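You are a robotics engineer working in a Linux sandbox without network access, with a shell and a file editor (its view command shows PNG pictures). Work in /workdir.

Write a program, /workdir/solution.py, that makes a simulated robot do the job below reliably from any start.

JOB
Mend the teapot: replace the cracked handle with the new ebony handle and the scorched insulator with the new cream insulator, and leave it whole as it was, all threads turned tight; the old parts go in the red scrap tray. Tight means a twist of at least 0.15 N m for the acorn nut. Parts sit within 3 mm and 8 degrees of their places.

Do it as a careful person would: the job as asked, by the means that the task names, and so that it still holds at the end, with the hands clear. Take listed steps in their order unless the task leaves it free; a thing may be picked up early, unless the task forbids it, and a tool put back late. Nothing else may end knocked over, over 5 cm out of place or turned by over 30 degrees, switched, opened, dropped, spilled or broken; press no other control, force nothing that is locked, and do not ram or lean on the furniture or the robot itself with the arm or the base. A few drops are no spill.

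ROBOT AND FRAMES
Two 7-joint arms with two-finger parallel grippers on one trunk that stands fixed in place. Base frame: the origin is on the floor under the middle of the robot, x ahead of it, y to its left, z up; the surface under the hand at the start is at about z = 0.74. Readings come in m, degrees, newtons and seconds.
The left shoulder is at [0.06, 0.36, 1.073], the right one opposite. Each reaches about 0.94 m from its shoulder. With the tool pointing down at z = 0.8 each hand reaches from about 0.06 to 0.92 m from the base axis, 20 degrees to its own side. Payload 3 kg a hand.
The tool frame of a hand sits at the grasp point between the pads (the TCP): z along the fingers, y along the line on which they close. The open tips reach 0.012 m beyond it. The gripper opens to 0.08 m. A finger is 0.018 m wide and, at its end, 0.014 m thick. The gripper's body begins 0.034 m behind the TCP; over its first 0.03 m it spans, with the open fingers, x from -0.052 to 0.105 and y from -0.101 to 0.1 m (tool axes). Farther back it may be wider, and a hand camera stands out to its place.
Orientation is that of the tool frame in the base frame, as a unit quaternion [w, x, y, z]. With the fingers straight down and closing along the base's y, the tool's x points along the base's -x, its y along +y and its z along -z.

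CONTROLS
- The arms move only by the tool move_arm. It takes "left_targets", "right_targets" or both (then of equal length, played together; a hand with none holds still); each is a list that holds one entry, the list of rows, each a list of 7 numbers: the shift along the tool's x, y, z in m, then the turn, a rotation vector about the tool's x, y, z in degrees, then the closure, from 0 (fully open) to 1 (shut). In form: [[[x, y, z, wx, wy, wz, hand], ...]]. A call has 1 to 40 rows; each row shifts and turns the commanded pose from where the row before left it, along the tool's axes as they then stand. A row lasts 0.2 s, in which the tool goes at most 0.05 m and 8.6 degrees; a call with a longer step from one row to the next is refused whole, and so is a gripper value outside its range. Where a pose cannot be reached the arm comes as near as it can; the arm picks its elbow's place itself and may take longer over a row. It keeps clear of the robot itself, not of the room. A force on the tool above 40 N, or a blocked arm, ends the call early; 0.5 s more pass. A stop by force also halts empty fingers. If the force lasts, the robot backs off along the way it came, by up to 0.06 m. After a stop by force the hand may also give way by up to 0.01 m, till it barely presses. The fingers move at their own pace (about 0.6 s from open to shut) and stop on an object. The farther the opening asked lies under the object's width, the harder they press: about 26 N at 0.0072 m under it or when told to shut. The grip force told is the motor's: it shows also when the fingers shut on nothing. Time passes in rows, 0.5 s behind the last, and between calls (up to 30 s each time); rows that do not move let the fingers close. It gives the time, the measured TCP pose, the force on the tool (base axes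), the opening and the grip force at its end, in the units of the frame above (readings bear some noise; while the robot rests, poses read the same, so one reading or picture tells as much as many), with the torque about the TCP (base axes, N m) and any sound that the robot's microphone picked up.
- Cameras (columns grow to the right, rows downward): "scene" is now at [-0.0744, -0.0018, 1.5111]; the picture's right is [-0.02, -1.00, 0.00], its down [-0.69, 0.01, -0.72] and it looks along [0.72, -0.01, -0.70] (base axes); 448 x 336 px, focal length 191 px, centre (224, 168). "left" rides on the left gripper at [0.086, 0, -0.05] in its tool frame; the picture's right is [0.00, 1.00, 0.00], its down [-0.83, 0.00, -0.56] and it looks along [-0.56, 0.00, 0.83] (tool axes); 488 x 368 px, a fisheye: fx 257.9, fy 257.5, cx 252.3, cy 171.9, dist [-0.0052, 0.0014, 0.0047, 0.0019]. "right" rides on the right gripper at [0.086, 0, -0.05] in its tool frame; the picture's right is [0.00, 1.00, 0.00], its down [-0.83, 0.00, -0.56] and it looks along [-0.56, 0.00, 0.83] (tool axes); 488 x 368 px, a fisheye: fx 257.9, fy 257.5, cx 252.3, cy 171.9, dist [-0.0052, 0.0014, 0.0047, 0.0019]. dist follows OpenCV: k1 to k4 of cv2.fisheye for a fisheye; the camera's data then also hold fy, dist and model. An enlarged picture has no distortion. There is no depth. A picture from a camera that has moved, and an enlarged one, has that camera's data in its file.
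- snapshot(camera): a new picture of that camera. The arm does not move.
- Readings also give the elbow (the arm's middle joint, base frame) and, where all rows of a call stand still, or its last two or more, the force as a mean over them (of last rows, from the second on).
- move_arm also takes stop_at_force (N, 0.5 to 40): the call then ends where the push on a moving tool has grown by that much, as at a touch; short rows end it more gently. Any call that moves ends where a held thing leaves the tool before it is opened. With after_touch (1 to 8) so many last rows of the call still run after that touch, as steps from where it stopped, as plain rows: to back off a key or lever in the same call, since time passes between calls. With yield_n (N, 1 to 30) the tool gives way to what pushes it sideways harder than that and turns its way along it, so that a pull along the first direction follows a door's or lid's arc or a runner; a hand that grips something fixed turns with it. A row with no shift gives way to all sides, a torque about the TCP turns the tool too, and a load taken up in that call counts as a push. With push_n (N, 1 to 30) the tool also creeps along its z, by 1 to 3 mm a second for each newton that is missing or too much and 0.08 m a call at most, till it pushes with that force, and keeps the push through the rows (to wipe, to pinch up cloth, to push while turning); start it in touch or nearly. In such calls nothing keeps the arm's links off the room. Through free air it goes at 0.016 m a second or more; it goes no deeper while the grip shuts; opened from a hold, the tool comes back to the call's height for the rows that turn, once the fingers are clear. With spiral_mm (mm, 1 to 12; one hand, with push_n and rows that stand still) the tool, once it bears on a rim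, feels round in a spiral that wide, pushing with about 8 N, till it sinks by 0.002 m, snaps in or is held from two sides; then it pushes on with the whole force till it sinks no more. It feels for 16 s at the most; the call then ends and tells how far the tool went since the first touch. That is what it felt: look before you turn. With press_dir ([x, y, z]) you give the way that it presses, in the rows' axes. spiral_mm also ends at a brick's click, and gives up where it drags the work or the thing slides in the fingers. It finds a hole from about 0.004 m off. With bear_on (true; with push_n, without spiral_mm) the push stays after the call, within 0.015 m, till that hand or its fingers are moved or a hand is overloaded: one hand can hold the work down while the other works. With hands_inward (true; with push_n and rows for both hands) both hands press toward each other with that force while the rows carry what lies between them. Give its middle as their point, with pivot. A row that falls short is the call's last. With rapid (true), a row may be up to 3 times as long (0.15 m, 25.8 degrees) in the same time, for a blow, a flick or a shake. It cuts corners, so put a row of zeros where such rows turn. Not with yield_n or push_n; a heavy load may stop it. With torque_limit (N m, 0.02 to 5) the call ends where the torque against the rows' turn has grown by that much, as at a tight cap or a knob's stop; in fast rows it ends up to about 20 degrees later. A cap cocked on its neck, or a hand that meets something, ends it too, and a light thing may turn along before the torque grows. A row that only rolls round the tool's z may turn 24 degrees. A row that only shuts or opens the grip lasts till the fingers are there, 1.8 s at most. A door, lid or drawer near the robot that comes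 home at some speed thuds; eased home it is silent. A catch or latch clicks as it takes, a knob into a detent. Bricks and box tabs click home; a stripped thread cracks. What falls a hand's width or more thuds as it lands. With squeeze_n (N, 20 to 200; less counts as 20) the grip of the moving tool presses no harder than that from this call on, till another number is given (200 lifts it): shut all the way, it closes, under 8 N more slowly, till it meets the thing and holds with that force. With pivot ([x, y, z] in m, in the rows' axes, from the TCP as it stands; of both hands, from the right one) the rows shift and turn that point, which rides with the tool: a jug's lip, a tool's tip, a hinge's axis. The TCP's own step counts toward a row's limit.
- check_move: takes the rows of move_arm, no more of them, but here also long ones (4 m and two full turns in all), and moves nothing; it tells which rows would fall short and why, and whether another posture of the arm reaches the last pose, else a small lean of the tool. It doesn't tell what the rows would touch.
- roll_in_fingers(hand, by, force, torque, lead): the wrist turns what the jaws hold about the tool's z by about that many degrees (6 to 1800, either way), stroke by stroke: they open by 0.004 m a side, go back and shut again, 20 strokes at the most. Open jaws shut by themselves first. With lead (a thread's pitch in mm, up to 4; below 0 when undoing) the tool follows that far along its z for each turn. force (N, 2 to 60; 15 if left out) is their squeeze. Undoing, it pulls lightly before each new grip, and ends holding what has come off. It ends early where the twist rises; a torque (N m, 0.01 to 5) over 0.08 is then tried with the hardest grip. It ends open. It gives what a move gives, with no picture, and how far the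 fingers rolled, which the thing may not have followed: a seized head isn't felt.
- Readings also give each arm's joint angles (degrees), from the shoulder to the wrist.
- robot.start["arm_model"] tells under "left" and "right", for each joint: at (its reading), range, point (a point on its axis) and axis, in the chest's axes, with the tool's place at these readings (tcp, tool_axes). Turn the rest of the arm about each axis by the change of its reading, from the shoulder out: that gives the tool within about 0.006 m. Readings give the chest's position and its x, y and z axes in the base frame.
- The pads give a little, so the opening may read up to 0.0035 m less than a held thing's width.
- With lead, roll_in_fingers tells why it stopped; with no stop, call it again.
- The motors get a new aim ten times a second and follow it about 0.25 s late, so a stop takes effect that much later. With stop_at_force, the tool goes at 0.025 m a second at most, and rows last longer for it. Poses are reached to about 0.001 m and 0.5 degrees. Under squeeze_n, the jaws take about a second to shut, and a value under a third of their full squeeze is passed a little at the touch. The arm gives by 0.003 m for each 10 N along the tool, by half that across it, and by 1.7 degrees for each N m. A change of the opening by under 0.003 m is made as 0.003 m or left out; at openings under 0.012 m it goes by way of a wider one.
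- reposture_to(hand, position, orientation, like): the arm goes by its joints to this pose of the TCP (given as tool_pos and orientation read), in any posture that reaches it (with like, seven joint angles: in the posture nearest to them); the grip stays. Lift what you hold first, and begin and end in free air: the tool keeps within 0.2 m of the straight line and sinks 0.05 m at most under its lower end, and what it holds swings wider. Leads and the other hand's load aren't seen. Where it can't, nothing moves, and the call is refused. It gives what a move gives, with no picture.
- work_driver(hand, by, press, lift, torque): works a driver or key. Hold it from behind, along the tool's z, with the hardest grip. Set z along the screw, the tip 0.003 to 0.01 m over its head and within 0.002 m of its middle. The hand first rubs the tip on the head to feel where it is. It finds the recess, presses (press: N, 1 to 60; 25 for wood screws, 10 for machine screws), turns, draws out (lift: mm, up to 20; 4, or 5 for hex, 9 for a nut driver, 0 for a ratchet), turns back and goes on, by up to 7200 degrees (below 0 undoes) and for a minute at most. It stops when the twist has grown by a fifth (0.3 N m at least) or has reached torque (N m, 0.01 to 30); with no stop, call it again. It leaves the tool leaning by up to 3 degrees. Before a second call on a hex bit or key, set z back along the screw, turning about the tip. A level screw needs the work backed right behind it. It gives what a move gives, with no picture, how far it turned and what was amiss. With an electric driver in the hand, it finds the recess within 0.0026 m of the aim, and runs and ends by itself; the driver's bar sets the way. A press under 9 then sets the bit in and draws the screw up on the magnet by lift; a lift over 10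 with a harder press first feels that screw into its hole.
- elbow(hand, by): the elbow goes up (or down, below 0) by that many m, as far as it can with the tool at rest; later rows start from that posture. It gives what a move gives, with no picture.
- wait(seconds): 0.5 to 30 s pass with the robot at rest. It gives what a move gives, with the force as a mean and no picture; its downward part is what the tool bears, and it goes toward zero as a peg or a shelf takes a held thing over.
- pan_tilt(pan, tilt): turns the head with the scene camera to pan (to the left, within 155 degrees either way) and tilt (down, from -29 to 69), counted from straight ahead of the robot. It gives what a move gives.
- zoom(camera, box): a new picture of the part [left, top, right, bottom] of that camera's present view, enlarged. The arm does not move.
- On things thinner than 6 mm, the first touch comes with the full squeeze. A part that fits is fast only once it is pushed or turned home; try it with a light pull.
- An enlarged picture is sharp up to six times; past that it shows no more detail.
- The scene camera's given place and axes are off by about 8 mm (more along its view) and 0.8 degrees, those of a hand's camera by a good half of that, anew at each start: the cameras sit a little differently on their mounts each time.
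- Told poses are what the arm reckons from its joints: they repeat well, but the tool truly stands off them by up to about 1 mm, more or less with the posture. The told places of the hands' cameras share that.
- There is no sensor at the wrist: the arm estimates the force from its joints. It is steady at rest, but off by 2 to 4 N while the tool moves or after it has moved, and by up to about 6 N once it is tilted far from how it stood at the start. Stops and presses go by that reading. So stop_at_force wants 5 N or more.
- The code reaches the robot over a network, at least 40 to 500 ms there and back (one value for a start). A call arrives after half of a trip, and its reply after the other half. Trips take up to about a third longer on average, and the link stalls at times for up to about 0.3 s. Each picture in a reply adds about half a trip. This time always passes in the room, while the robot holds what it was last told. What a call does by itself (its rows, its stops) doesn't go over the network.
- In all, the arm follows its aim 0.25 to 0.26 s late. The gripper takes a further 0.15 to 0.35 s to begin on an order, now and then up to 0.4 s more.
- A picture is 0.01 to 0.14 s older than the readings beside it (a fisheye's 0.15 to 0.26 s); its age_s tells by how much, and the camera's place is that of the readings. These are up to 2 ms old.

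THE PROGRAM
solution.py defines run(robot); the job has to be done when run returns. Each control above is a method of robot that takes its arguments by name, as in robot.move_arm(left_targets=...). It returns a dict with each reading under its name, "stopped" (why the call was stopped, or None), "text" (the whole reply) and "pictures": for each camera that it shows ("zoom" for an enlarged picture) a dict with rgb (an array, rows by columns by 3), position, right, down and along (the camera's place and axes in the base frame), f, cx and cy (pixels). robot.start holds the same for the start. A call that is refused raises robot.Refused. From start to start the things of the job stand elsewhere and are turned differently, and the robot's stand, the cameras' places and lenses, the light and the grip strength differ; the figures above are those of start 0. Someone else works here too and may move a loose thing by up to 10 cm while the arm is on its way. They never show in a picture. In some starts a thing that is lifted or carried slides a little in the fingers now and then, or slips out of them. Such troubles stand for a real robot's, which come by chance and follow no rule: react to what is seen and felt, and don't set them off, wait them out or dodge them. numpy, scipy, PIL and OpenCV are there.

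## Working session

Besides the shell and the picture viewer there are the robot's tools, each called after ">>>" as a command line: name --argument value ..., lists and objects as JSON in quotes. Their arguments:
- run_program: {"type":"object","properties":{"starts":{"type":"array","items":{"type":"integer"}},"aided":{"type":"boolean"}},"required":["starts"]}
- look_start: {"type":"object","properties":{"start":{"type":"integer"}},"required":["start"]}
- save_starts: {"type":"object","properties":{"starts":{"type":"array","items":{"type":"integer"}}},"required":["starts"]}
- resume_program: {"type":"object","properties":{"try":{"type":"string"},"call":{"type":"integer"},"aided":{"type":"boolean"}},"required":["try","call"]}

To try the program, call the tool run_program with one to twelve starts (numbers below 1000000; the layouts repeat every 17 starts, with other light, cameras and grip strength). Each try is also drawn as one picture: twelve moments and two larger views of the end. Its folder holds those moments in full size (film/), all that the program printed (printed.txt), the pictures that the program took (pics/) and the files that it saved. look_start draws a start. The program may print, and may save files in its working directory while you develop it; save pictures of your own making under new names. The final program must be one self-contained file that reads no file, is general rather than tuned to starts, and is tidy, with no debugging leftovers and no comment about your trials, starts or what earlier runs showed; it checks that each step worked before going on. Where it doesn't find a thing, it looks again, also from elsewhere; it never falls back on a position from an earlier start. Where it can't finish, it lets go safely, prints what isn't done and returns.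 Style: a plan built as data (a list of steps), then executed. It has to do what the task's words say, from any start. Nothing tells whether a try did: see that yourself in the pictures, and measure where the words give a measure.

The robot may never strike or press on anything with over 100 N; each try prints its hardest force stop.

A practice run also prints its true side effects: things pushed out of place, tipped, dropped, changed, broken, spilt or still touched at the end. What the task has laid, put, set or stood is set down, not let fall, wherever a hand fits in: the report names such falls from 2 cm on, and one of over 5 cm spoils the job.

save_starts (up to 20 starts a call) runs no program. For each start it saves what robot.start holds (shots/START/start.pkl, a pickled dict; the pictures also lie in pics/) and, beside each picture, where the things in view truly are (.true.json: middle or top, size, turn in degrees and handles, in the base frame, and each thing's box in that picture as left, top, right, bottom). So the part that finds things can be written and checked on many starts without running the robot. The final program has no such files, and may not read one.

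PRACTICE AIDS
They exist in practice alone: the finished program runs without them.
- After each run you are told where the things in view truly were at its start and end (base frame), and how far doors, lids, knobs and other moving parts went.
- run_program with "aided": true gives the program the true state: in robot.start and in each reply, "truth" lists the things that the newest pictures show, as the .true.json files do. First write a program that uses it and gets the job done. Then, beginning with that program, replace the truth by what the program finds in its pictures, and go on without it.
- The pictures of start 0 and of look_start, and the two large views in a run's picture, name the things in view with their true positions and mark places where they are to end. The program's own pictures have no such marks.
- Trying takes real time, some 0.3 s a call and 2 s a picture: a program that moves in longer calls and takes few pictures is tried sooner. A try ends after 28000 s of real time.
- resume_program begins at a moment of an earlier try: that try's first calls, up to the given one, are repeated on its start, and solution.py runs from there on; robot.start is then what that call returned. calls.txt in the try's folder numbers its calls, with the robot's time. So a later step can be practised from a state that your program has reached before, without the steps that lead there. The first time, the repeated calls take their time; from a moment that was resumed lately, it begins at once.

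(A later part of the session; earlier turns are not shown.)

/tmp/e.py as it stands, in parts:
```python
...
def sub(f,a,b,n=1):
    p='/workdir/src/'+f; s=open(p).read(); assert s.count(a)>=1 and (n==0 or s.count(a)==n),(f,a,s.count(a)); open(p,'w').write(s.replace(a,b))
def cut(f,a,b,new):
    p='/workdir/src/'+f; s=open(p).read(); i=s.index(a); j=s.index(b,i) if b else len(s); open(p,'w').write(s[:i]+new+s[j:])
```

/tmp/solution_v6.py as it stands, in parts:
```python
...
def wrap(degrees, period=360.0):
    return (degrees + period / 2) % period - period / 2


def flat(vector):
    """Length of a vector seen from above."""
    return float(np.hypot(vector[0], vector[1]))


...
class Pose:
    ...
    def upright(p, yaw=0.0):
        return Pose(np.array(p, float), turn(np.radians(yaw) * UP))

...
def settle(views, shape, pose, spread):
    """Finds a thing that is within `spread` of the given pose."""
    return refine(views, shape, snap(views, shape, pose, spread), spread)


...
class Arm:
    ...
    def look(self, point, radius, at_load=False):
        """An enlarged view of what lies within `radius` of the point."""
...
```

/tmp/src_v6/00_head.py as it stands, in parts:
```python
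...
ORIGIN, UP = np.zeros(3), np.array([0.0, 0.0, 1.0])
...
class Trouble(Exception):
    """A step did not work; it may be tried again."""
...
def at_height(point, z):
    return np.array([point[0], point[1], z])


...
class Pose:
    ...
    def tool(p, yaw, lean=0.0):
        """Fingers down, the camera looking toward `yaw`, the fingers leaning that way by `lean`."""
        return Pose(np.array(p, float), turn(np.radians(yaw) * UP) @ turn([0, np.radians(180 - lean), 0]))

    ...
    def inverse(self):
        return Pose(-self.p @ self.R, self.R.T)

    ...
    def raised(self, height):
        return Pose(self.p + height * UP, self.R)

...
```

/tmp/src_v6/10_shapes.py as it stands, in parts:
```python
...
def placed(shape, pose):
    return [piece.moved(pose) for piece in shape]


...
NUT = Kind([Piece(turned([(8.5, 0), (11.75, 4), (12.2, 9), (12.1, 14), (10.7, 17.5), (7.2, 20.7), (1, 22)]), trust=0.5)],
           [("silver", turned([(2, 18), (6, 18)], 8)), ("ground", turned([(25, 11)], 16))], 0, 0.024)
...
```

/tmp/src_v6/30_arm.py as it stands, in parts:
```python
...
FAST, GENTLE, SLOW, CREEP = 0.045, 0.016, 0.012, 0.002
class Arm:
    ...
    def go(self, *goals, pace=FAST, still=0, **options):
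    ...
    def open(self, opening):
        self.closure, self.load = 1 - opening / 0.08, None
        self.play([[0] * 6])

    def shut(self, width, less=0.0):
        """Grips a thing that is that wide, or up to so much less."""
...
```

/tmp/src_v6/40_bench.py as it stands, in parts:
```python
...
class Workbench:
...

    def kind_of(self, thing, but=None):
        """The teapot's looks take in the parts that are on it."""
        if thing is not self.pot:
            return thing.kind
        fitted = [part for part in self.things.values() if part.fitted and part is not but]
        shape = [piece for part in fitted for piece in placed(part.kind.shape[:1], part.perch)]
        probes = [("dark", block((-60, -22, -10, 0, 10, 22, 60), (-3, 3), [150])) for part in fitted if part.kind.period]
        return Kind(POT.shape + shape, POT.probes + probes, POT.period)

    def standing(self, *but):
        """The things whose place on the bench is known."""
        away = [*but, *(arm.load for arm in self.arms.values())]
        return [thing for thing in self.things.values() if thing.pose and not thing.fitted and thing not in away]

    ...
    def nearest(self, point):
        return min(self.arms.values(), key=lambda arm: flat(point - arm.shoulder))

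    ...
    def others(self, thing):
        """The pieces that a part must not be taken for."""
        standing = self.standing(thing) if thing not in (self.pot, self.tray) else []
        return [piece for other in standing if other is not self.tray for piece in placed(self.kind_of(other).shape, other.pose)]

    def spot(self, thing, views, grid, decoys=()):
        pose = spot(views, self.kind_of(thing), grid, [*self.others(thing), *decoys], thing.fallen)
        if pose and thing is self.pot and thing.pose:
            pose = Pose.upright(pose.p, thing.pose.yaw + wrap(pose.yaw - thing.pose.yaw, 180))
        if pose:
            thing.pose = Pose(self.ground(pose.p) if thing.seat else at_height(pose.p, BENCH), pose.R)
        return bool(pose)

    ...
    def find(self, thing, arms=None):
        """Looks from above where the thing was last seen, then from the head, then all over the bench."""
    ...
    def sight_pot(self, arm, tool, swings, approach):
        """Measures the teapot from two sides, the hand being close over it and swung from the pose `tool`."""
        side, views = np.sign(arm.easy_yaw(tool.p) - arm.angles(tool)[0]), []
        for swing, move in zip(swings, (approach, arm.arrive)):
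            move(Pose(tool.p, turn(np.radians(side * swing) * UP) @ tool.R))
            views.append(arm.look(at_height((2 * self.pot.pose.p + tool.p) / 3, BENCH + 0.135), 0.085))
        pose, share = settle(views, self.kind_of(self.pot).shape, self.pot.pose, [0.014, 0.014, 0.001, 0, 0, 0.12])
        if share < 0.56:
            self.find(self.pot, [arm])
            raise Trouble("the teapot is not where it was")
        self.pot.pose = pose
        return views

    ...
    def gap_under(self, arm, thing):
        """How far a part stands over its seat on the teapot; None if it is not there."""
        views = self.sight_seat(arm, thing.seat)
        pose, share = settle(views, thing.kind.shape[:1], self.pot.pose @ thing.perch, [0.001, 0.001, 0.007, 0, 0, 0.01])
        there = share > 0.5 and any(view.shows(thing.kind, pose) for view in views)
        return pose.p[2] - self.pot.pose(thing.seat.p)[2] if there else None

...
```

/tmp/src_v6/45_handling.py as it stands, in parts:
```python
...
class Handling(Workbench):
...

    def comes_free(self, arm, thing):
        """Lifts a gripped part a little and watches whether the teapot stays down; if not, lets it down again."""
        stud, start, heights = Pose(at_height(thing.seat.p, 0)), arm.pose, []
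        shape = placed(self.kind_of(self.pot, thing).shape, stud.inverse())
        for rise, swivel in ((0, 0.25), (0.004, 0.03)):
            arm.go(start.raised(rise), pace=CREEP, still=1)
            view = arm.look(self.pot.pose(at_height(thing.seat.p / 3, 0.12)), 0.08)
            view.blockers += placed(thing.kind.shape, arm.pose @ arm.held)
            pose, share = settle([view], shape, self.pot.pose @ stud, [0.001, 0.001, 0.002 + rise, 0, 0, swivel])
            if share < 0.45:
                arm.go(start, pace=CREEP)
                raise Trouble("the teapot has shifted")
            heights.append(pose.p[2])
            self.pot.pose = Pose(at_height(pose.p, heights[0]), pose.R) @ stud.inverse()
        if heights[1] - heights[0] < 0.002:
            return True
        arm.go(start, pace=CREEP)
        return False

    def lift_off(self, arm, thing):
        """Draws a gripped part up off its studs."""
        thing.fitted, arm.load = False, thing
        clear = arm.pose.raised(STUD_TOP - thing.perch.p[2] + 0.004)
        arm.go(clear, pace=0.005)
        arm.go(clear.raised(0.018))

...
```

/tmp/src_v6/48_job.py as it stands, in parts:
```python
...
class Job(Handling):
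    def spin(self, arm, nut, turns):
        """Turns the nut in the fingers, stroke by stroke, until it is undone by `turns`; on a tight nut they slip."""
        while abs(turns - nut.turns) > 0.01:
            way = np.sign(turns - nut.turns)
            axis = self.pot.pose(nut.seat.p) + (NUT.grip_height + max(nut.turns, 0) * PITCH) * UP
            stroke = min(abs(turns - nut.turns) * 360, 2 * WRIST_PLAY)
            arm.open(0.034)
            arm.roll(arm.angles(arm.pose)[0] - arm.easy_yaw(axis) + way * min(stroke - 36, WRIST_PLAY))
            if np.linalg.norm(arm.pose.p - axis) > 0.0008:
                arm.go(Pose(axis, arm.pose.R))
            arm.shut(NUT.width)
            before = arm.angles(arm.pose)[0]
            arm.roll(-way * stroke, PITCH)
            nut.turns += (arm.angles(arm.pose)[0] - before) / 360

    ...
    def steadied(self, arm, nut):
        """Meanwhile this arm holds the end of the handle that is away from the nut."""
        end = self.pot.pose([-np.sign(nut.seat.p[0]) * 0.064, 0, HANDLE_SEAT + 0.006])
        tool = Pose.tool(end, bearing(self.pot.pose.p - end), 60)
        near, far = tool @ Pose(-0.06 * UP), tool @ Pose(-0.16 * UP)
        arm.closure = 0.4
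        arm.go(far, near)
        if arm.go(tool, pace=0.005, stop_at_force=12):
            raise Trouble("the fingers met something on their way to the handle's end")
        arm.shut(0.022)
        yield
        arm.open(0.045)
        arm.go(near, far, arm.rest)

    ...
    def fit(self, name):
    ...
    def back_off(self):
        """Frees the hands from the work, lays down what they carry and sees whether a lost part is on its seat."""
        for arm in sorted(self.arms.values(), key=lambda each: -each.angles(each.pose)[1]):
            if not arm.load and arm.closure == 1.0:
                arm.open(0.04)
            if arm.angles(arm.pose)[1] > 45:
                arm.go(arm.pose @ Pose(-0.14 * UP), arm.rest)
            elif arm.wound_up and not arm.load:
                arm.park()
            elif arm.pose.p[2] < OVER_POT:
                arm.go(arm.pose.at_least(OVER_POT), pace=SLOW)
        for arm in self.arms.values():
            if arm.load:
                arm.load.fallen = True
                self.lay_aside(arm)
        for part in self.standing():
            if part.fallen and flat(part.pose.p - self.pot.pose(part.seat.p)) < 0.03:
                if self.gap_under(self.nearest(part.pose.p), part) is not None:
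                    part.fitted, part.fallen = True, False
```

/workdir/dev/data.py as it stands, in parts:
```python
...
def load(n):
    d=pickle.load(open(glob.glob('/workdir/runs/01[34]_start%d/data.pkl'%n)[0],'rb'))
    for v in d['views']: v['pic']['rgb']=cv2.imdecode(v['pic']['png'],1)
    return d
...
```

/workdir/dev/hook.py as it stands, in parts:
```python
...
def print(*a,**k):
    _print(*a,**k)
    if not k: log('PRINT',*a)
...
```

>>> run_program --starts '[108,109,110,111,112,113,114,115,116,119]'

```text
start 108: the program ran to its end; ended at 1151 s after 586 calls; force stops 0; side effects: none; picture: runs/035_start108/film.png
truly, at the start (base frame, m): silver teapot middle [0.647, -0.043, 0.822], turned -31.0 degrees; cream insulator middle [0.52, 0.225, 0.745], turned -100.0 degrees; cream insulator middle [0.706, -0.079, 0.873], turned -31.0 degrees; ebony handle middle [0.664, 0.186, 0.748], turned 1.0 degrees; acorn nut middle [0.631, -0.033, 0.906], turned -31.0 degrees; acorn nut middle [0.706, -0.079, 0.906], turned -31.0 degrees; cracked handle middle [0.668, -0.056, 0.887], turned -31.0 degrees; scorched insulator middle [0.631, -0.033, 0.873], turned -31.0 degrees; pot scrap top [0.65, -0.29, 0.744], turned -93.0 degrees; red scrap tray middle [0.65, -0.29, 0.752], turned -93.0 degrees
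truly, at the end (base frame, m): silver teapot middle [0.647, -0.043, 0.822], turned -32.0 degrees; cream insulator middle [0.632, -0.033, 0.873], turned -29.0 degrees; cream insulator middle [0.707, -0.078, 0.873], turned -30.0 degrees; ebony handle middle [0.669, -0.056, 0.887], turned -31.0 degrees; acorn nut middle [0.632, -0.033, 0.906], turned -91.0 degrees; acorn nut middle [0.707, -0.079, 0.906], turned 121.0 degrees; cracked handle middle [0.666, -0.29, 0.752], turned -93.0 degrees; scorched insulator middle [0.622, -0.319, 0.749], turned -94.0 degrees; pot scrap top [0.65, -0.29, 0.744], turned -93.0 degrees; drip pan middle [0.485, 0.57, 0.745], turned -90.0 degrees; drip pan middle [0.485, 0.66, 0.745], turned -90.0 degrees; candle cup middle [0.575, 0.58, 0.758], turned -90.0 degrees; candle cup middle [0.575, 0.655, 0.758], turned -90.0 degrees; gilt nozzle middle [0.66, 0.58, 0.751], turned -90.0 degrees; gilt nozzle middle [0.66, 0.655, 0.751], turned -90.0 degrees
The left nut holds against 0.53 N m.
turn the right nut on tight: the right nut has left the fingers
turn the right nut on tight: the right nut has left the fingers
turn the right nut on tight: the right nut has left the fingers
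The right nut holds against 0.45 N m.
The teapot is mended.

start 109: the program ran to its end; ended at 945 s after 507 calls; force stops 0; side effects: none; picture: runs/035_start109/film.png
truly, at the start (base frame, m): silver teapot middle [0.621, 0.145, 0.822], turned -99.0 degrees; cream insulator middle [0.565, 0.326, 0.745], turned 73.0 degrees; cream insulator middle [0.61, 0.077, 0.873], turned -99.0 degrees; ebony handle middle [0.453, 0.275, 0.748], turned 10.0 degrees; acorn nut middle [0.624, 0.163, 0.906], turned -99.0 degrees; acorn nut middle [0.61, 0.077, 0.906], turned -99.0 degrees; cracked handle middle [0.617, 0.12, 0.887], turned -99.0 degrees; scorched insulator middle [0.624, 0.163, 0.873], turned -99.0 degrees; pot scrap top [0.6, -0.14, 0.744], turned -93.0 degrees; red scrap tray middle [0.6, -0.14, 0.752], turned -93.0 degrees; teapot leaflet middle [0.835, 0.076, 0.873], turned -94.0 degrees
truly, at the end (base frame, m): silver teapot middle [0.623, 0.145, 0.822], turned -100.0 degrees; cream insulator middle [0.627, 0.163, 0.873], turned 87.0 degrees; cream insulator middle [0.612, 0.076, 0.873], turned -99.0 degrees; ebony handle middle [0.619, 0.12, 0.887], turned -99.0 degrees; acorn nut middle [0.627, 0.163, 0.906], turned 79.0 degrees; acorn nut middle [0.611, 0.077, 0.906], turned -36.0 degrees; cracked handle middle [0.616, -0.14, 0.752], turned -93.0 degrees; scorched insulator middle [0.572, -0.169, 0.749], turned -93.0 degrees; pot scrap top [0.6, -0.14, 0.744], turned -93.0 degrees; drip pan middle [0.435, 0.72, 0.745], turned -90.0 degrees; candle cup middle [0.525, 0.73, 0.758], turned -90.0 degrees; gilt nozzle middle [0.61, 0.73, 0.751], turned -90.0 degrees; drip pan middle [0.435, 0.81, 0.745], turned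 -90.0 degrees; candle cup middle [0.525, 0.805, 0.758], turned -90.0 degrees
The left nut holds against 0.46 N m.
The right nut holds against 0.45 N m.
The teapot is mended.

start 110: the program ran to its end; ended at 960 s after 510 calls; force stops 0; side effects: none; picture: runs/035_start110/film.png
truly, at the start (base frame, m): silver teapot middle [0.651, 0.247, 0.822], turned -114.0 degrees; cream insulator middle [0.746, 0.417, 0.745], turned -7.0 degrees; cream insulator middle [0.623, 0.184, 0.873], turned -114.0 degrees; ebony handle middle [0.615, 0.523, 0.748], turned -116.0 degrees; acorn nut middle [0.659, 0.264, 0.906], turned -114.0 degrees; acorn nut middle [0.623, 0.184, 0.906], turned -114.0 degrees; cracked handle middle [0.641, 0.224, 0.887], turned -114.0 degrees; scorched insulator middle [0.659, 0.264, 0.873], turned -114.0 degrees; pot scrap top [0.7, -0.09, 0.744], turned -93.0 degrees; red scrap tray middle [0.7, -0.09, 0.752], turned -93.0 degrees
truly, at the end (base frame, m): silver teapot middle [0.653, 0.246, 0.822], turned -115.0 degrees; cream insulator middle [0.661, 0.264, 0.873], turned -40.0 degrees; cream insulator middle [0.624, 0.183, 0.873], turned -115.0 degrees; ebony handle middle [0.642, 0.223, 0.887], turned 66.0 degrees; acorn nut middle [0.661, 0.263, 0.906], turned 75.0 degrees; acorn nut middle [0.624, 0.184, 0.906], turned -40.0 degrees; cracked handle middle [0.716, -0.091, 0.752], turned -93.0 degrees; scorched insulator middle [0.672, -0.119, 0.749], turned -92.0 degrees; pot scrap top [0.7, -0.09, 0.744], turned -93.0 degrees; drip pan middle [0.535, 0.77, 0.745], turned -90.0 degrees
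The left nut holds against 0.43 N m.
The right nut holds against 0.42 N m.
The teapot is mended.

start 111: the program ran to its end; ended at 1023 s after 600 calls; force stops 0; side effects: none; picture: runs/035_start111/film.png
truly, at the start (base frame, m): silver teapot middle [0.592, 0.084, 0.822], turned -50.0 degrees; cream insulator middle [0.442, 0.134, 0.745], turned -105.0 degrees; cream insulator middle [0.637, 0.032, 0.873], turned -50.0 degrees; ebony handle middle [0.581, 0.299, 0.748], turned 8.0 degrees; acorn nut middle [0.58, 0.099, 0.906], turned -50.0 degrees; acorn nut middle [0.637, 0.032, 0.906], turned -50.0 degrees; cracked handle middle [0.608, 0.065, 0.887], turned -50.0 degrees; scorched insulator middle [0.58, 0.099, 0.873], turned -50.0 degrees; pot scrap top [0.65, -0.19, 0.744], turned -93.0 degrees; red scrap tray middle [0.65, -0.19, 0.752], turned -93.0 degrees
truly, at the end (base frame, m): silver teapot middle [0.614, 0.084, 0.822], turned -82.0 degrees; cream insulator middle [0.442, 0.134, 0.745], turned -105.0 degrees; cream insulator middle [0.624, 0.015, 0.873], turned -83.0 degrees; ebony handle middle [0.581, 0.299, 0.748], turned 8.0 degrees; acorn nut middle [0.681, 0.231, 0.751], turned -51.0 degrees; acorn nut middle [0.542, -0.149, 0.751], turned -62.0 degrees; cracked handle middle [0.619, 0.058, 0.887], turned -82.0 degrees; scorched insulator middle [0.612, 0.103, 0.873], turned -82.0 degrees; pot scrap top [0.65, -0.19, 0.744], turned -93.0 degrees; drip pan middle [0.485, 0.67, 0.745], turned -90.0 degrees; candle cup middle [0.575, 0.68, 0.758], turned -90.0 degrees; drip pan middle [0.485, 0.76, 0.745], turned -90.0 degrees; candle cup middle [0.575, 0.755, 0.758], turned -90.0 degrees
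lay the cracked handle in the tray: the cracked handle has left the fingers
lay the cracked handle in the tray: the teapot is not to be seen
lay the cracked handle in the tray: the teapot is not to be seen
lay the cracked handle in the tray: the teapot is not where it was
lay the cracked handle in the tray: the teapot is not to be seen
lay the cracked handle in the tray: the teapot is not where it was
lay the cracked handle in the tray: the teapot is not to be seen
Not done: lay the cracked handle in the tray; lay the scorched insulator in the tray; fit the new insulator; fit the ebony handle; turn the left nut on tight; turn the right nut on tight; stand the teapot back in its place; see that the old parts still lie in the tray; clear the hands

start 112: the program ran to its end; ended at 833 s after 475 calls; force stops 0; side effects: none; picture: runs/035_start112/film.png
truly, at the start (base frame, m): silver teapot middle [0.578, 0.149, 0.822], turned -80.0 degrees; cream insulator middle [0.419, 0.256, 0.745], turned 173.0 degrees; ebony handle middle [0.687, 0.388, 0.748], turned 91.0 degrees; acorn nut middle [0.575, 0.168, 0.906], turned -80.0 degrees; acorn nut middle [0.591, 0.081, 0.906], turned -80.0 degrees; cracked handle middle [0.583, 0.124, 0.887], turned -80.0 degrees; pot scrap top [0.6, -0.09, 0.744], turned -93.0 degrees; red scrap tray middle [0.6, -0.09, 0.752], turned -93.0 degrees
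truly, at the end (base frame, m): silver teapot middle [0.578, 0.15, 0.822], turned -79.0 degrees; cream insulator middle [0.575, 0.168, 0.873], turned -161.0 degrees; cream insulator middle [0.592, 0.083, 0.873], turned -78.0 degrees; ebony handle middle [0.583, 0.126, 0.887], turned -78.0 degrees; acorn nut middle [0.574, 0.168, 0.906], turned 125.0 degrees; acorn nut middle [0.591, 0.082, 0.906], turned 9.0 degrees; cracked handle middle [0.615, -0.091, 0.752], turned -93.0 degrees; scorched insulator middle [0.574, -0.119, 0.749], turned -92.0 degrees; pot scrap top [0.6, -0.09, 0.744], turned -93.0 degrees; drip pan middle [0.435, 0.77, 0.745], turned -90.0 degrees; candle cup middle [0.525, 0.78, 0.758], turned -90.0 degrees
The left nut holds against 0.30 N m.
The right nut holds against 0.44 N m.
The teapot is mended.

start 113: the program ran to its end; ended at 1294 s after 732 calls; force stops 0; side effects: none; picture: runs/035_start113/film.png
truly, at the start (base frame, m): silver teapot middle [0.619, 0.041, 0.822], turned -140.0 degrees; cream insulator middle [0.702, 0.304, 0.745], turned -20.0 degrees; cream insulator middle [0.566, -0.003, 0.873], turned -140.0 degrees; ebony handle middle [0.771, 0.219, 0.748], turned 87.0 degrees; acorn nut middle [0.634, 0.053, 0.906], turned -140.0 degrees; acorn nut middle [0.566, -0.003, 0.906], turned -140.0 degrees; cracked handle middle [0.6, 0.025, 0.887], turned -140.0 degrees; pot scrap top [0.7, -0.24, 0.744], turned -93.0 degrees; red scrap tray middle [0.7, -0.24, 0.752], turned -93.0 degrees
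truly, at the end (base frame, m): silver teapot middle [0.62, 0.041, 0.822], turned -141.0 degrees; cream insulator middle [0.634, 0.052, 0.873], turned -36.0 degrees; cream insulator middle [0.565, -0.002, 0.873], turned -141.0 degrees; ebony handle middle [0.6, 0.025, 0.887], turned 39.0 degrees; acorn nut middle [0.634, 0.052, 0.906], turned 75.0 degrees; acorn nut middle [0.565, -0.002, 0.906], turned -174.0 degrees; cracked handle middle [0.716, -0.242, 0.752], turned -93.0 degrees; scorched insulator middle [0.673, -0.27, 0.749], turned -93.0 degrees; pot scrap top [0.7, -0.24, 0.744], turned -93.0 degrees; drip pan middle [0.535, 0.62, 0.745], turned -90.0 degrees; drip pan middle [0.535, 0.71, 0.745], turned -90.0 degrees; candle cup middle [0.625, 0.63, 0.758], turned -90.0 degrees; candle cup middle [0.625, 0.705, 0.758], turned -90.0 degrees
The left nut holds against 0.47 N m.
turn the right nut on tight: the right nut does not go on
turn the right nut on tight: the right nut does not go on
turn the right nut on tight: the right nut has slid in the fingers
turn the right nut on tight: the fingers met something on their way to the handle's end
The right nut holds against 0.47 N m.
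The teapot is mended.

start 114: the program ran to its end; ended at 883 s after 494 calls; force stops 0; side effects: none; picture: runs/035_start114/film.png
truly, at the start (base frame, m): silver teapot middle [0.615, 0.131, 0.822], turned -81.0 degrees; cream insulator middle [0.438, 0.392, 0.745], turned -10.0 degrees; cream insulator middle [0.627, 0.062, 0.873], turned -81.0 degrees; ebony handle middle [0.594, 0.47, 0.748], turned -93.0 degrees; acorn nut middle [0.612, 0.149, 0.906], turned -81.0 degrees; acorn nut middle [0.627, 0.062, 0.906], turned -81.0 degrees; cracked handle middle [0.619, 0.106, 0.887], turned -81.0 degrees; scorched insulator middle [0.612, 0.149, 0.873], turned -81.0 degrees; pot scrap top [0.6, -0.14, 0.744], turned -93.0 degrees; red scrap tray middle [0.6, -0.14, 0.752], turned -93.0 degrees
truly, at the end (base frame, m): silver teapot middle [0.608, 0.127, 0.822], turned -88.0 degrees; cream insulator middle [0.608, 0.145, 0.873], turned -14.0 degrees; cream insulator middle [0.611, 0.058, 0.873], turned -87.0 degrees; ebony handle middle [0.609, 0.1, 0.887], turned 92.0 degrees; acorn nut middle [0.608, 0.145, 0.906], turned 78.0 degrees; acorn nut middle [0.61, 0.057, 0.906], turned 19.0 degrees; cracked handle middle [0.615, -0.14, 0.752], turned -92.0 degrees; scorched insulator middle [0.572, -0.169, 0.749], turned -92.0 degrees; pot scrap top [0.6, -0.14, 0.744], turned -93.0 degrees; drip pan middle [0.435, 0.72, 0.745], turned -90.0 degrees; candle cup middle [0.525, 0.73, 0.758], turned -90.0 degrees; gilt nozzle middle [0.61, 0.73, 0.751], turned -90.0 degrees; drip pan middle [0.435, 0.81, 0.745], turned -90.0 degrees; candle cup middle [0.525, 0.805, 0.758], turned -90.0 degrees
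The left nut holds against 0.45 N m.
The right nut holds against 0.30 N m.
The teapot is mended.

start 115: the program ran to its end; ended at 982 s after 548 calls; force stops 0; side effects: none; picture: runs/035_start115/film.png
truly, at the start (base frame, m): silver teapot middle [0.497, 0.067, 0.822], turned -54.0 degrees; cream insulator middle [0.645, 0.093, 0.745], turned 41.0 degrees; cream insulator middle [0.538, 0.011, 0.873], turned -54.0 degrees; ebony handle middle [0.449, 0.303, 0.748], turned 7.0 degrees; acorn nut middle [0.486, 0.082, 0.906], turned -54.0 degrees; acorn nut middle [0.538, 0.011, 0.906], turned -54.0 degrees; cracked handle middle [0.512, 0.046, 0.887], turned -54.0 degrees; scorched insulator middle [0.486, 0.082, 0.873], turned -54.0 degrees; pot scrap top [0.6, -0.24, 0.744], turned -93.0 degrees; red scrap tray middle [0.6, -0.24, 0.752], turned -93.0 degrees; teapot leaflet middle [0.856, 0.177, 0.873], turned -93.0 degrees
truly, at the end (base frame, m): silver teapot middle [0.498, 0.069, 0.822], turned -54.0 degrees; cream insulator middle [0.486, 0.084, 0.873], turned -49.0 degrees; cream insulator middle [0.539, 0.012, 0.873], turned -55.0 degrees; ebony handle middle [0.512, 0.048, 0.887], turned -53.0 degrees; acorn nut middle [0.487, 0.084, 0.906], turned -151.0 degrees; acorn nut middle [0.539, 0.013, 0.906], turned -35.0 degrees; cracked handle middle [0.618, -0.242, 0.752], turned -93.0 degrees; scorched insulator middle [0.575, -0.267, 0.749], turned -93.0 degrees; pot scrap top [0.6, -0.24, 0.744], turned -93.0 degrees; drip pan middle [0.435, 0.62, 0.745], turned -90.0 degrees; candle cup middle [0.525, 0.63, 0.758], turned -90.0 degrees; drip pan middle [0.435, 0.71, 0.745], turned -90.0 degrees; candle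 cup middle [0.525, 0.705, 0.758], turned -90.0 degrees; gilt nozzle middle [0.61, 0.63, 0.751], turned -90.0 degrees; gilt nozzle middle [0.61, 0.705, 0.751], turned -90.0 degrees; red candle middle [0.695, 0.65, 0.785], turned -90.0 degrees
The left nut holds against 0.31 N m.
turn the right nut on tight: the fingers met something on their way to the handle's end
turn the right nut on tight: the teapot is not where it was
The right nut holds against 0.50 N m.
The teapot is mended.

start 116: the program ran to its end; ended at 1262 s after 693 calls; force stops 0; side effects: none; picture: runs/035_start116/film.png
truly, at the start (base frame, m): silver teapot middle [0.626, 0.176, 0.822], turned -87.0 degrees; cream insulator middle [0.463, 0.368, 0.745], turned 50.0 degrees; cream insulator middle [0.629, 0.107, 0.873], turned -87.0 degrees; ebony handle middle [0.64, 0.308, 0.748], turned 177.0 degrees; acorn nut middle [0.625, 0.195, 0.906], turned -87.0 degrees; acorn nut middle [0.629, 0.107, 0.906], turned -87.0 degrees; cracked handle middle [0.627, 0.151, 0.887], turned -87.0 degrees; scorched insulator middle [0.625, 0.195, 0.873], turned -87.0 degrees; pot scrap top [0.6, -0.14, 0.744], turned -93.0 degrees; red scrap tray middle [0.6, -0.14, 0.752], turned -93.0 degrees; teapot leaflet middle [0.851, 0.167, 0.873], turned -92.0 degrees
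truly, at the end (base frame, m): silver teapot middle [0.624, 0.176, 0.822], turned -87.0 degrees; cream insulator middle [0.623, 0.195, 0.873], turned 52.0 degrees; cream insulator middle [0.628, 0.107, 0.873], turned -87.0 degrees; ebony handle middle [0.626, 0.152, 0.887], turned 93.0 degrees; acorn nut middle [0.623, 0.195, 0.906], turned -158.0 degrees; acorn nut middle [0.628, 0.107, 0.906], turned -42.0 degrees; cracked handle middle [0.614, -0.141, 0.752], turned -93.0 degrees; scorched insulator middle [0.573, -0.169, 0.749], turned -91.0 degrees; pot scrap top [0.6, -0.14, 0.744], turned -93.0 degrees; drip pan middle [0.435, 0.72, 0.745], turned -90.0 degrees; candle cup middle [0.525, 0.73, 0.758], turned -90.0 degrees; gilt nozzle middle [0.61, 0.73, 0.751], turned -90.0 degrees; drip pan middle [0.435, 0.81, 0.745], turned -90.0 degrees; candle cup middle [0.525, 0.805, 0.758], turned -90.0 degrees
turn the left nut on tight: the left nut is no longer where it was seen
The left nut holds against 0.34 N m.
turn the right nut on tight: the right fingers shut on 5 mm, not on 24 mm
turn the right nut on tight: the right fingers shut on 5 mm, not on 24 mm
The right nut holds against 0.29 N m.
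The teapot is mended.

start 119: the program ran to its end; ended at 941 s after 509 calls; force stops 0; side effects: none; picture: runs/035_start119/film.png
truly, at the start (base frame, m): silver teapot middle [0.669, 0.107, 0.822], turned -142.0 degrees; cream insulator middle [0.845, 0.268, 0.745], turned 77.0 degrees; cream insulator middle [0.615, 0.064, 0.873], turned -142.0 degrees; ebony handle middle [0.802, 0.366, 0.748], turned 82.0 degrees; acorn nut middle [0.684, 0.118, 0.906], turned -142.0 degrees; acorn nut middle [0.615, 0.064, 0.906], turned -142.0 degrees; cracked handle middle [0.649, 0.091, 0.887], turned -142.0 degrees; scorched insulator middle [0.684, 0.118, 0.873], turned -142.0 degrees; pot scrap top [0.75, -0.14, 0.744], turned -93.0 degrees
truly, at the end (base frame, m): silver teapot middle [0.668, 0.107, 0.822], turned -143.0 degrees; cream insulator middle [0.683, 0.118, 0.873], turned 53.0 degrees; cream insulator middle [0.614, 0.065, 0.873], turned -143.0 degrees; ebony handle middle [0.649, 0.092, 0.887], turned -142.0 degrees; acorn nut middle [0.683, 0.118, 0.906], turned 151.0 degrees; acorn nut middle [0.613, 0.065, 0.906], turned -65.0 degrees; cracked handle middle [0.765, -0.141, 0.752], turned -93.0 degrees; scorched insulator middle [0.724, -0.169, 0.749], turned -93.0 degrees; pot scrap top [0.75, -0.14, 0.744], turned -93.0 degrees; drip pan middle [0.585, 0.72, 0.745], turned -90.0 degrees
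The left nut holds against 0.49 N m.
The right nut holds against 0.58 N m.
The teapot is mended.
```

```bash
cd /workdir
PYTHONPATH=dev python3 - <<'E'
from e import *
sub('40_bench.py','def kind_of(self, thing, but=None):','def kind_of(self, thing, but=None, besides=()):')
sub('40_bench.py','if part.fitted and part is not but]','if part.fitted and part is not but or part in besides]')
sub('40_bench.py','''    def standing(self, *but):''','''    def missing(self):
        """The parts that were lost near the teapot and may be on their seats after all."""
        taken = [id(part.seat) for part in self.things.values() if part.fitted]
        return [part for part in self.standing()
                if part.fallen and id(part.seat) not in taken and flat(part.pose.p - self.pot.pose(part.seat.p)) < 0.13]

    def looks(self, thing):
        """The ways that a thing may look."""
        doubtful = self.missing() if thing is self.pot else []
        return [*(self.kind_of(thing, besides=[part]) for part in doubtful), self.kind_of(thing)]

    def standing(self, *but):''')
sub('40_bench.py','''        pose = spot(views, self.kind_of(thing), grid, [*self.others(thing), *decoys], thing.fallen)
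''','''        poses = (spot(views, kind, grid, [*self.others(thing), *decoys], thing.fallen) for kind in self.looks(thing))
        pose = next(filter(None, poses), None)
''')
sub('40_bench.py','''        pose, share = settle(views, self.kind_of(self.pot).shape, self.pot.pose, [0.014, 0.014, 0.001, 0, 0, 0.12])
''','''        fits = [settle(views, kind.shape, self.pot.pose, [0.014, 0.014, 0.001, 0, 0, 0.12]) for kind in self.looks(self.pot)]
        pose, share = max(fits, key=lambda fit: fit[1])
''')
cut('48_job.py','''        for part in self.standing():
            if part.fallen and flat''',None,'''        for part in self.missing():
            if self.gap_under(self.nearest(part.pose.p), part) is not None:
                part.fitted, part.fallen = True, False

''')
E
cat > dev/x_bare.py <<'E'

_attempt=attempt
def attempt(job,title,*a):
    ok=_attempt(job,title,*a)
    if ok and title.startswith('lay the') and min(flat(job.home.p-np.array(p)) for p in([.608,.065,0],[.522,.22,0],[.711,-.011,0]))<.01:
        for k,arm in enumerate(job.arms.values()):
            true=job.pot.pose; job.pot.pose=Pose.upright(true.p+[[-.06,.05,0],[.04,-.07,0]][k],true.yaw+25-50*k); t=G['t']
            try: job.find(job.pot,[arm]); print('bare',((job.pot.pose.p-true.p)[:2]*1e3).round(),round(wrap(job.pot.pose.yaw-true.yaw)),round(G['t']-t),'s')
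            except Trouble as e: print('bare',e)
            job.pot.pose=true
    return ok
E
dev/build.sh; timeout 500 python3 dev/dry.py 9 2>&1 | tail -3; python3 dev/mk.py extra=dev/x_bare.py; tail -c 300 src/48_job.py
```

```text
9 home 608,65/130 W564,43/90(2s) F640,229 F520,-150 Gl2 Gl3 Gl3 Gr3 back 0 t800
     {(13, 'travel/cross_to', 'clear'): (2, [564.0, 88.0, 930.0])}
 for arm in self.arms.values():
            if arm.load:
                arm.load.fallen = True
                self.lay_aside(arm)
        for part in self.missing():
            if self.gap_under(self.nearest(part.pose.p), part) is not None:
                part.fitted, part.fallen = True, False
```

>>> run_program --starts '[111,113,115,116,106]' --aided true

```text
start 111: the program ran to its end; ended at 1002 s after 548 calls; force stops 0; side effects: none; picture: runs/036_start111/film.png
truly, at the start (base frame, m): silver teapot middle [0.592, 0.084, 0.822], turned -50.0 degrees; cream insulator middle [0.442, 0.134, 0.745], turned -105.0 degrees; cream insulator middle [0.637, 0.032, 0.873], turned -50.0 degrees; ebony handle middle [0.581, 0.299, 0.748], turned 8.0 degrees; acorn nut middle [0.58, 0.099, 0.906], turned -50.0 degrees; acorn nut middle [0.637, 0.032, 0.906], turned -50.0 degrees; cracked handle middle [0.608, 0.065, 0.887], turned -50.0 degrees; scorched insulator middle [0.58, 0.099, 0.873], turned -50.0 degrees; pot scrap top [0.65, -0.19, 0.744], turned -93.0 degrees; red scrap tray middle [0.65, -0.19, 0.752], turned -93.0 degrees
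truly, at the end (base frame, m): silver teapot middle [0.594, 0.086, 0.822], turned -51.0 degrees; cream insulator middle [0.582, 0.101, 0.873], turned -35.0 degrees; cream insulator middle [0.637, 0.032, 0.873], turned -50.0 degrees; ebony handle middle [0.61, 0.065, 0.887], turned -50.0 degrees; acorn nut middle [0.582, 0.1, 0.906], turned -130.0 degrees; acorn nut middle [0.638, 0.032, 0.906], turned 22.0 degrees; cracked handle middle [0.666, -0.19, 0.752], turned -93.0 degrees; scorched insulator middle [0.623, -0.219, 0.749], turned -94.0 degrees; pot scrap top [0.65, -0.19, 0.744], turned -93.0 degrees; drip pan middle [0.485, 0.67, 0.745], turned -90.0 degrees; candle cup middle [0.575, 0.68, 0.758], turned -90.0 degrees; drip pan middle [0.485, 0.76, 0.745], turned -90.0 degrees; candle cup middle [0.575, 0.755, 0.758], turned -90.0 degrees
bare [0. 0.] 0 17 s
bare [1. 1.] -1 10 s
bare [ 0. -0.] 0 10 s
bare [1. 1.] 0 11 s
The left nut holds against 0.58 N m.
turn the right nut on tight: the right nut is no longer where it was seen
The right nut holds against 0.44 N m.
wall 2110 cpu 27

start 113: the program ran to its end; ended at 947 s after 511 calls; force stops 0; side effects: none; picture: runs/036_start113/film.png
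truly, at the start (base frame, m): silver teapot middle [0.619, 0.041, 0.822], turned -140.0 degrees; cream insulator middle [0.702, 0.304, 0.745], turned -20.0 degrees; cream insulator middle [0.566, -0.003, 0.873], turned -140.0 degrees; ebony handle middle [0.771, 0.219, 0.748], turned 87.0 degrees; acorn nut middle [0.634, 0.053, 0.906], turned -140.0 degrees; acorn nut middle [0.566, -0.003, 0.906], turned -140.0 degrees; cracked handle middle [0.6, 0.025, 0.887], turned -140.0 degrees; pot scrap top [0.7, -0.24, 0.744], turned -93.0 degrees; red scrap tray middle [0.7, -0.24, 0.752], turned -93.0 degrees
truly, at the end (base frame, m): silver teapot middle [0.619, 0.042, 0.822], turned -141.0 degrees; cream insulator middle [0.635, 0.054, 0.873], turned -65.0 degrees; cream insulator middle [0.566, -0.003, 0.873], turned -140.0 degrees; ebony handle middle [0.6, 0.025, 0.887], turned 40.0 degrees; acorn nut middle [0.634, 0.053, 0.906], turned 169.0 degrees; acorn nut middle [0.566, -0.002, 0.906], turned -64.0 degrees; cracked handle middle [0.715, -0.241, 0.752], turned -93.0 degrees; scorched insulator middle [0.673, -0.269, 0.749], turned -92.0 degrees; pot scrap top [0.7, -0.24, 0.744], turned -93.0 degrees; drip pan middle [0.535, 0.62, 0.745], turned -90.0 degrees; drip pan middle [0.535, 0.71, 0.745], turned -90.0 degrees; candle cup middle [0.625, 0.63, 0.758], turned -90.0 degrees; candle cup middle [0.625, 0.705, 0.758], turned -90.0 degrees
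The left nut holds against 0.36 N m.
The right nut holds against 0.46 N m.
wall 2060 cpu 22

start 115: the program ran to its end; ended at 989 s after 571 calls; force stops 0; side effects: none; picture: runs/036_start115/film.png
truly, at the start (base frame, m): silver teapot middle [0.497, 0.067, 0.822], turned -54.0 degrees; cream insulator middle [0.645, 0.093, 0.745], turned 41.0 degrees; cream insulator middle [0.538, 0.011, 0.873], turned -54.0 degrees; ebony handle middle [0.449, 0.303, 0.748], turned 7.0 degrees; acorn nut middle [0.486, 0.082, 0.906], turned -54.0 degrees; acorn nut middle [0.538, 0.011, 0.906], turned -54.0 degrees; cracked handle middle [0.512, 0.046, 0.887], turned -54.0 degrees; scorched insulator middle [0.486, 0.082, 0.873], turned -54.0 degrees; pot scrap top [0.6, -0.24, 0.744], turned -93.0 degrees; red scrap tray middle [0.6, -0.24, 0.752], turned -93.0 degrees; teapot leaflet middle [0.856, 0.177, 0.873], turned -93.0 degrees
truly, at the end (base frame, m): silver teapot middle [0.497, 0.068, 0.822], turned -54.0 degrees; cream insulator middle [0.486, 0.082, 0.873], turned -99.0 degrees; cream insulator middle [0.538, 0.011, 0.873], turned -53.0 degrees; ebony handle middle [0.511, 0.047, 0.887], turned -53.0 degrees; acorn nut middle [0.486, 0.083, 0.906], turned 162.0 degrees; acorn nut middle [0.538, 0.012, 0.906], turned -43.0 degrees; cracked handle middle [0.616, -0.242, 0.752], turned -93.0 degrees; scorched insulator middle [0.575, -0.271, 0.749], turned -93.0 degrees; pot scrap top [0.6, -0.24, 0.744], turned -93.0 degrees; drip pan middle [0.435, 0.62, 0.745], turned -90.0 degrees; candle cup middle [0.525, 0.63, 0.758], turned -90.0 degrees; drip pan middle [0.435, 0.71, 0.745], turned -90.0 degrees; candle cup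 middle [0.525, 0.705, 0.758], turned -90.0 degrees; gilt nozzle middle [0.61, 0.63, 0.751], turned -90.0 degrees; gilt nozzle middle [0.61, 0.705, 0.751], turned -90.0 degrees; red candle middle [0.695, 0.65, 0.785], turned -90.0 degrees
The left nut holds against 0.40 N m.
turn the right nut on tight: the right nut is no longer where it was seen
turn the right nut on tight: the right nut has left the fingers
The right nut holds against 0.29 N m.
wall 2124 cpu 27

start 116: the program ran to its end; ended at 923 s after 514 calls; force stops 0; side effects: none; picture: runs/036_start116/film.png
truly, at the start (base frame, m): silver teapot middle [0.626, 0.176, 0.822], turned -87.0 degrees; cream insulator middle [0.463, 0.368, 0.745], turned 50.0 degrees; cream insulator middle [0.629, 0.107, 0.873], turned -87.0 degrees; ebony handle middle [0.64, 0.308, 0.748], turned 177.0 degrees; acorn nut middle [0.625, 0.195, 0.906], turned -87.0 degrees; acorn nut middle [0.629, 0.107, 0.906], turned -87.0 degrees; cracked handle middle [0.627, 0.151, 0.887], turned -87.0 degrees; scorched insulator middle [0.625, 0.195, 0.873], turned -87.0 degrees; pot scrap top [0.6, -0.14, 0.744], turned -93.0 degrees; red scrap tray middle [0.6, -0.14, 0.752], turned -93.0 degrees; teapot leaflet middle [0.851, 0.167, 0.873], turned -92.0 degrees
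truly, at the end (base frame, m): silver teapot middle [0.626, 0.176, 0.822], turned -88.0 degrees; cream insulator middle [0.626, 0.194, 0.873], turned 53.0 degrees; cream insulator middle [0.63, 0.107, 0.873], turned -83.0 degrees; ebony handle middle [0.628, 0.151, 0.887], turned 93.0 degrees; acorn nut middle [0.626, 0.194, 0.906], turned -155.0 degrees; acorn nut middle [0.629, 0.107, 0.906], turned -11.0 degrees; cracked handle middle [0.616, -0.14, 0.752], turned -93.0 degrees; scorched insulator middle [0.573, -0.169, 0.749], turned -92.0 degrees; pot scrap top [0.6, -0.14, 0.744], turned -93.0 degrees; drip pan middle [0.435, 0.72, 0.745], turned -90.0 degrees; candle cup middle [0.525, 0.73, 0.758], turned -90.0 degrees; gilt nozzle middle [0.61, 0.73, 0.751], turned -90.0 degrees; drip pan middle [0.435, 0.81, 0.745], turned -90.0 degrees; candle cup middle [0.525, 0.805, 0.758], turned -90.0 degrees
The left nut holds against 0.59 N m.
The right nut holds against 0.24 N m.
wall 2020 cpu 23

start 106: the program ran to its end; ended at 1063 s after 569 calls; force stops 0; side effects: none; picture: runs/036_start106/film.png
truly, at the start (base frame, m): silver teapot middle [0.731, 0.005, 0.822], turned -143.0 degrees; cream insulator middle [0.883, 0.093, 0.745], turned 171.0 degrees; cream insulator middle [0.676, -0.037, 0.873], turned -143.0 degrees; ebony handle middle [0.727, 0.354, 0.748], turned 108.0 degrees; acorn nut middle [0.746, 0.016, 0.906], turned -143.0 degrees; acorn nut middle [0.676, -0.037, 0.906], turned -143.0 degrees; cracked handle middle [0.711, -0.011, 0.887], turned -143.0 degrees; pot scrap top [0.8, -0.24, 0.744], turned -93.0 degrees
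truly, at the end (base frame, m): silver teapot middle [0.73, 0.003, 0.822], turned -143.0 degrees; cream insulator middle [0.746, 0.014, 0.873], turned -6.0 degrees; cream insulator middle [0.676, -0.039, 0.873], turned -142.0 degrees; ebony handle middle [0.711, -0.011, 0.887], turned 38.0 degrees; acorn nut middle [0.745, 0.015, 0.906], turned 159.0 degrees; acorn nut middle [0.675, -0.038, 0.906], turned -1.0 degrees; cracked handle middle [0.817, -0.242, 0.752], turned -93.0 degrees; scorched insulator middle [0.775, -0.27, 0.749], turned -93.0 degrees; pot scrap top [0.8, -0.24, 0.744], turned -93.0 degrees; drip pan middle [0.635, 0.62, 0.745], turned -90.0 degrees
bare [3. 0.] 0 9 s
bare [1. 1.] 0 11 s
bare [ 3. -1.] 0 9 s
bare [-0.  0.] 0 9 s
The left nut holds against 0.21 N m.
turn the right nut on tight: the right nut is no longer where it was seen
turn the right nut on tight: the fingers met something on their way to the handle's end
The right nut holds against 0.30 N m.
wall 2262 cpu 26
```

```bash
cd /workdir; grep -m1 -B7 -A14 'met something' runs/036_start106/log.txt | sed 's/ q-\?[0-9][^ ]* e1...//; s/  */ /g' | cut -c1-150; echo; for s in 111 115 106; do grep -m1 -B9 -A3 'no longer' runs/036_start$s/log.txt | grep -E 'SPOT|FIT| T ' | sed -E 's/(cream|ebony|crack|scorc) [^;]*;?//g; s/  */ /g' | cut -c1-120; done
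```

```text
487 931 R spin/open [664.2 -92.4 909.5] y-76 o34.3 F [ 0.5 -0.1 -1.5] Tz 0.18
488 933 R spin/roll [664. -93.3 908.9] y120 o34.3 F [-1. 0.9 -1.8] Tz 0.19
489 934 R spin/go [664.9 -91. 911. ] y119 o34.3 F [ 0.2 1.1 -1.9] Tz 0.17
490 935 R spin/shut [665.1 -91.5 910.8] y119 o24.1 F [ 0.4 -0.7 -1.7] Tz 0.18
491 937 R spin/roll [665.3 -92.1 910.6] y33 o24.1 F [-0.6 -0.8 0.6] Tz 0.1
492 941 L steadied/go [654.9 68.4 911.3] y-86 o48.1 F [-0.5 -0.6 5.3] Tz 0.35
493 944 L steadied/go [660. 26.6 886.8] y-85 o48.3 F [ 0.5 -0.3 4.9] Tz 0.21 STOP stopped in row 12 (left hand): the force on the tool changed by as m
493 944 PRINT turn the right nut on tight: the fingers met something on their way to the handle's end
493 944 TROUBLE
494 944 T cream 677,-9,873 39/0; cream 665,-96,874 -97/0; ebony 670,-52,887 83/0; acorn 676,-9,905 -156/0; acorn 664,-96,907 -128/0; crack 817,-242,75
495 944 T cream 677,-9,873 39/0; cream 665,-96,873 -97/0; ebony 670,-52,887 83/0; acorn 676,-9,905 -156/0; acorn 664,-96,907 -128/0; crack 817,-242,75
496 949 L back_off/go [ 411.9 581.1 1121. ] y-0 o48.1 F [ 0.9 -1.9 0.3] Tz -0.04
497 950 R back_off/open [665.2 -94.6 910.5] y33 o40.1 F [ 0.3 1.4 -1.9] Tz 0.13
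498 951 R back_off/go [665.4 -94.2 948.8] y33 o40.1 F [-0.6 -0.5 -0.3] Tz 0.19
499 954 R cross_to/go [664.8 -92.3 989.8] y-37 o56.3 F [ 0.3 2.3 -2.1] Tz 0.2
500 956 R arrive/go [664.8 -92.6 949.4] y-36 o56.3 F [-0.6 0.9 -1.6] Tz 0.19
502 959 R arrive/go [665.1 -92.8 948.9] y44 o56.3 F [-0.3 1. -1.5] Tz 0.09
503 959 FIT sight_pot [75, 76] [670.3 -50.7 739.7] yaw 82.6 q0.73
503 959 T cream 677,-9,873 39/0; cream 665,-96,873 -97/0; ebony 670,-51,887 83/0; acorn 676,-9,906 -156/0; acorn 664,-96,907 -128/0
504 962 R grasp_on_pot/go [664.9 -93.7 949.8] y-7 o56.3 F [ 0.8 -0.9 -0.3] Tz 0.18
505 963 R grasp/go [664.8 -94.2 927.4] y-7 o44.2 F [ 0.3 1.1 -1.6] Tz 0.25
506 965 R grasp/go [663.9 -94.2 910.2] y-7 o44.2 F [-1.4 1.6 -0.9] Tz 0.22

422 792 SPOT right nut [70] [ 543.8 -149.6 740. ] yaw 0.0
425 798 FIT take [71] [ 548.2 -152.4 740. ] yaw 23.5 q0.00
425 798 T acorn 551,-78,751 -77/0
426 798 T acorn 617,100,906 -171/0; acorn 551,-78,751 -77/0; 
427 798 T acorn 617,100,906 -171/0; acorn 551,-78,751 -77/0; 
412 729 SPOT right nut [69] [ 481.3 -211.5 740. ] yaw 0.0
415 735 FIT take [70] [ 475.4 -210.3 740. ] yaw 39.4 q0.00
415 735 T acorn 431,-159,751 -81/0
416 735 T acorn 519,27,906 123/0; acorn 431,-159,751 -81/0; 
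417 735 T acorn 519,27,906 123/0; acorn 431,-159,751 -81/0; 
426 823 SPOT right nut [68] [ 664.4 -249.5 740. ] yaw 0.0
429 829 FIT take [69] [ 669.4 -247.4 740. ] yaw 10.4 q0.00
430 829 T acorn 660,-6,906 -145/0; acorn 704,-339,751 -41/0; 
431 829 T acorn 660,-6,906 -145/0; acorn 704,-339,751 -41/0; 
```

```bash
cd /workdir
PYTHONPATH=dev python3 - <<'E'
from e import *
cut('45_handling.py','    def comes_free','    def lift_off','''    def watch_pot(self, arm, thing, rise=0.0, swivel=0.28):
        """Measures the teapot, which may have swivelled about the part in the fingers or risen with it; gives its height."""
        stud, before = Pose(at_height(thing.seat.p, 0)), self.pot.pose
        view = arm.look(before(at_height(thing.seat.p / 3, 0.12)), 0.08)
        view.blockers += placed(thing.kind.shape, arm.pose @ arm.held)
        shape = placed(self.kind_of(self.pot, thing).shape, stud.inverse())
        pose, share = settle([view], shape, before @ stud, [0.001, 0.001, 0.002 + rise, 0, 0, swivel])
        if share < 0.45:
            raise Trouble("the teapot has shifted")
        self.pot.pose = Pose(at_height(pose.p, (before if rise else pose).p[2]), pose.R) @ stud.inverse()
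        return pose.p[2]

    def comes_free(self, arm, thing):
        """Lifts a gripped part a little and watches whether the teapot stays down; if not, lets it down again."""
        start, free = arm.pose, False
        arm.go(start, still=1)
        resting = self.watch_pot(arm, thing)
        arm.go(start.raised(0.004), pace=CREEP, still=1)
        with suppress(Trouble):
            free = self.watch_pot(arm, thing, 0.004, 0.03) < resting + 0.002
        if not free:
            arm.go(start, pace=CREEP)
        return free

''')
sub('48_job.py','''away from the nut."""
''','''away from the nut."""
        self.watch_pot(arm.other, nut)
''')
sub('48_job.py','''            arm.shut(NUT.width)
            before = arm.angles''','''            arm.shut(NUT.width)
            arm.held = Pose.tool(NUT.grip_height * UP, 0).inverse()
            before = arm.angles''')
E
python3 - <<'E'
import json,glob
for s,a,b in((116,425,480),(113,385,545)):
    L=[l.split() for l in open(f'runs/035_start{s}/calls.txt') if l[0].isdigit()]
    Z=[l for l in L if l[-1] in('zoom',)]; F=sorted(glob.glob(f'runs/035_start{s}/pics/*_zoom.json'))
    print(s,len(Z),len(F))
    print('; '.join('%s@%s %s %s'%(z[0],z[1][:-2],f[-13:-10],','.join('%d'%(c*1e3) for c in json.load(open(f))['position'])) for z,f in zip(Z,F) if a<=int(z[0])<=b+40))
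E
```

```text
116 103 103
460@808 512 519,125,997; 462@812 514 525,15,999; 473@834 525 525,12,998; 475@837 527 520,124,998; 478@840 530 477,132,1040; 481@845 533 558,-53,1029; 484@849 537 551,67,1029; 487@854 540 673,74,1029; 490@859 543 685,-41,1029; 507@912 561 364,91,1039; 510@917 564 395,-46,1030; 513@921 567 407,75,1029; 516@926 570 529,61,1029; 519@931 573 522,-54,1029
113 106 106
388@716 436 536,9,998; 390@720 439 532,120,998; 395@736 444 460,-229,1040; 398@740 447 542,-118,1030; 401@745 450 506,-233,1029; 404@750 453 622,-269,1029; 407@755 456 662,-160,1029; 410@766 460 499,-220,849; 417@779 467 560,-92,999; 419@781 469 519,-23,997; 420@782 470 519,-23,997; 476@858 528 462,-214,1040; 479@863 531 542,-97,1029; 482@867 534 510,-215,1028; 485@872 537 627,-247,1028; 488@877 540 663,-135,1028; 491@888 543 503,-202,848; 498@900 551 558,-92,997; 500@903 553 519,-20,998; 501@903 554 519,-21,998; 555@976 609 462,-214,1039; 558@981 612 542,-98,1029; 561@986 615 510,-214,1029; 564@991 619 628,-246,1030; 567@996 622 664,-136,1028; 570@1007 625 503,-202,849; 577@1018 632 558,-91,998; 579@1021 634 519,-21,999; 580@1021 635 519,-21,999
```

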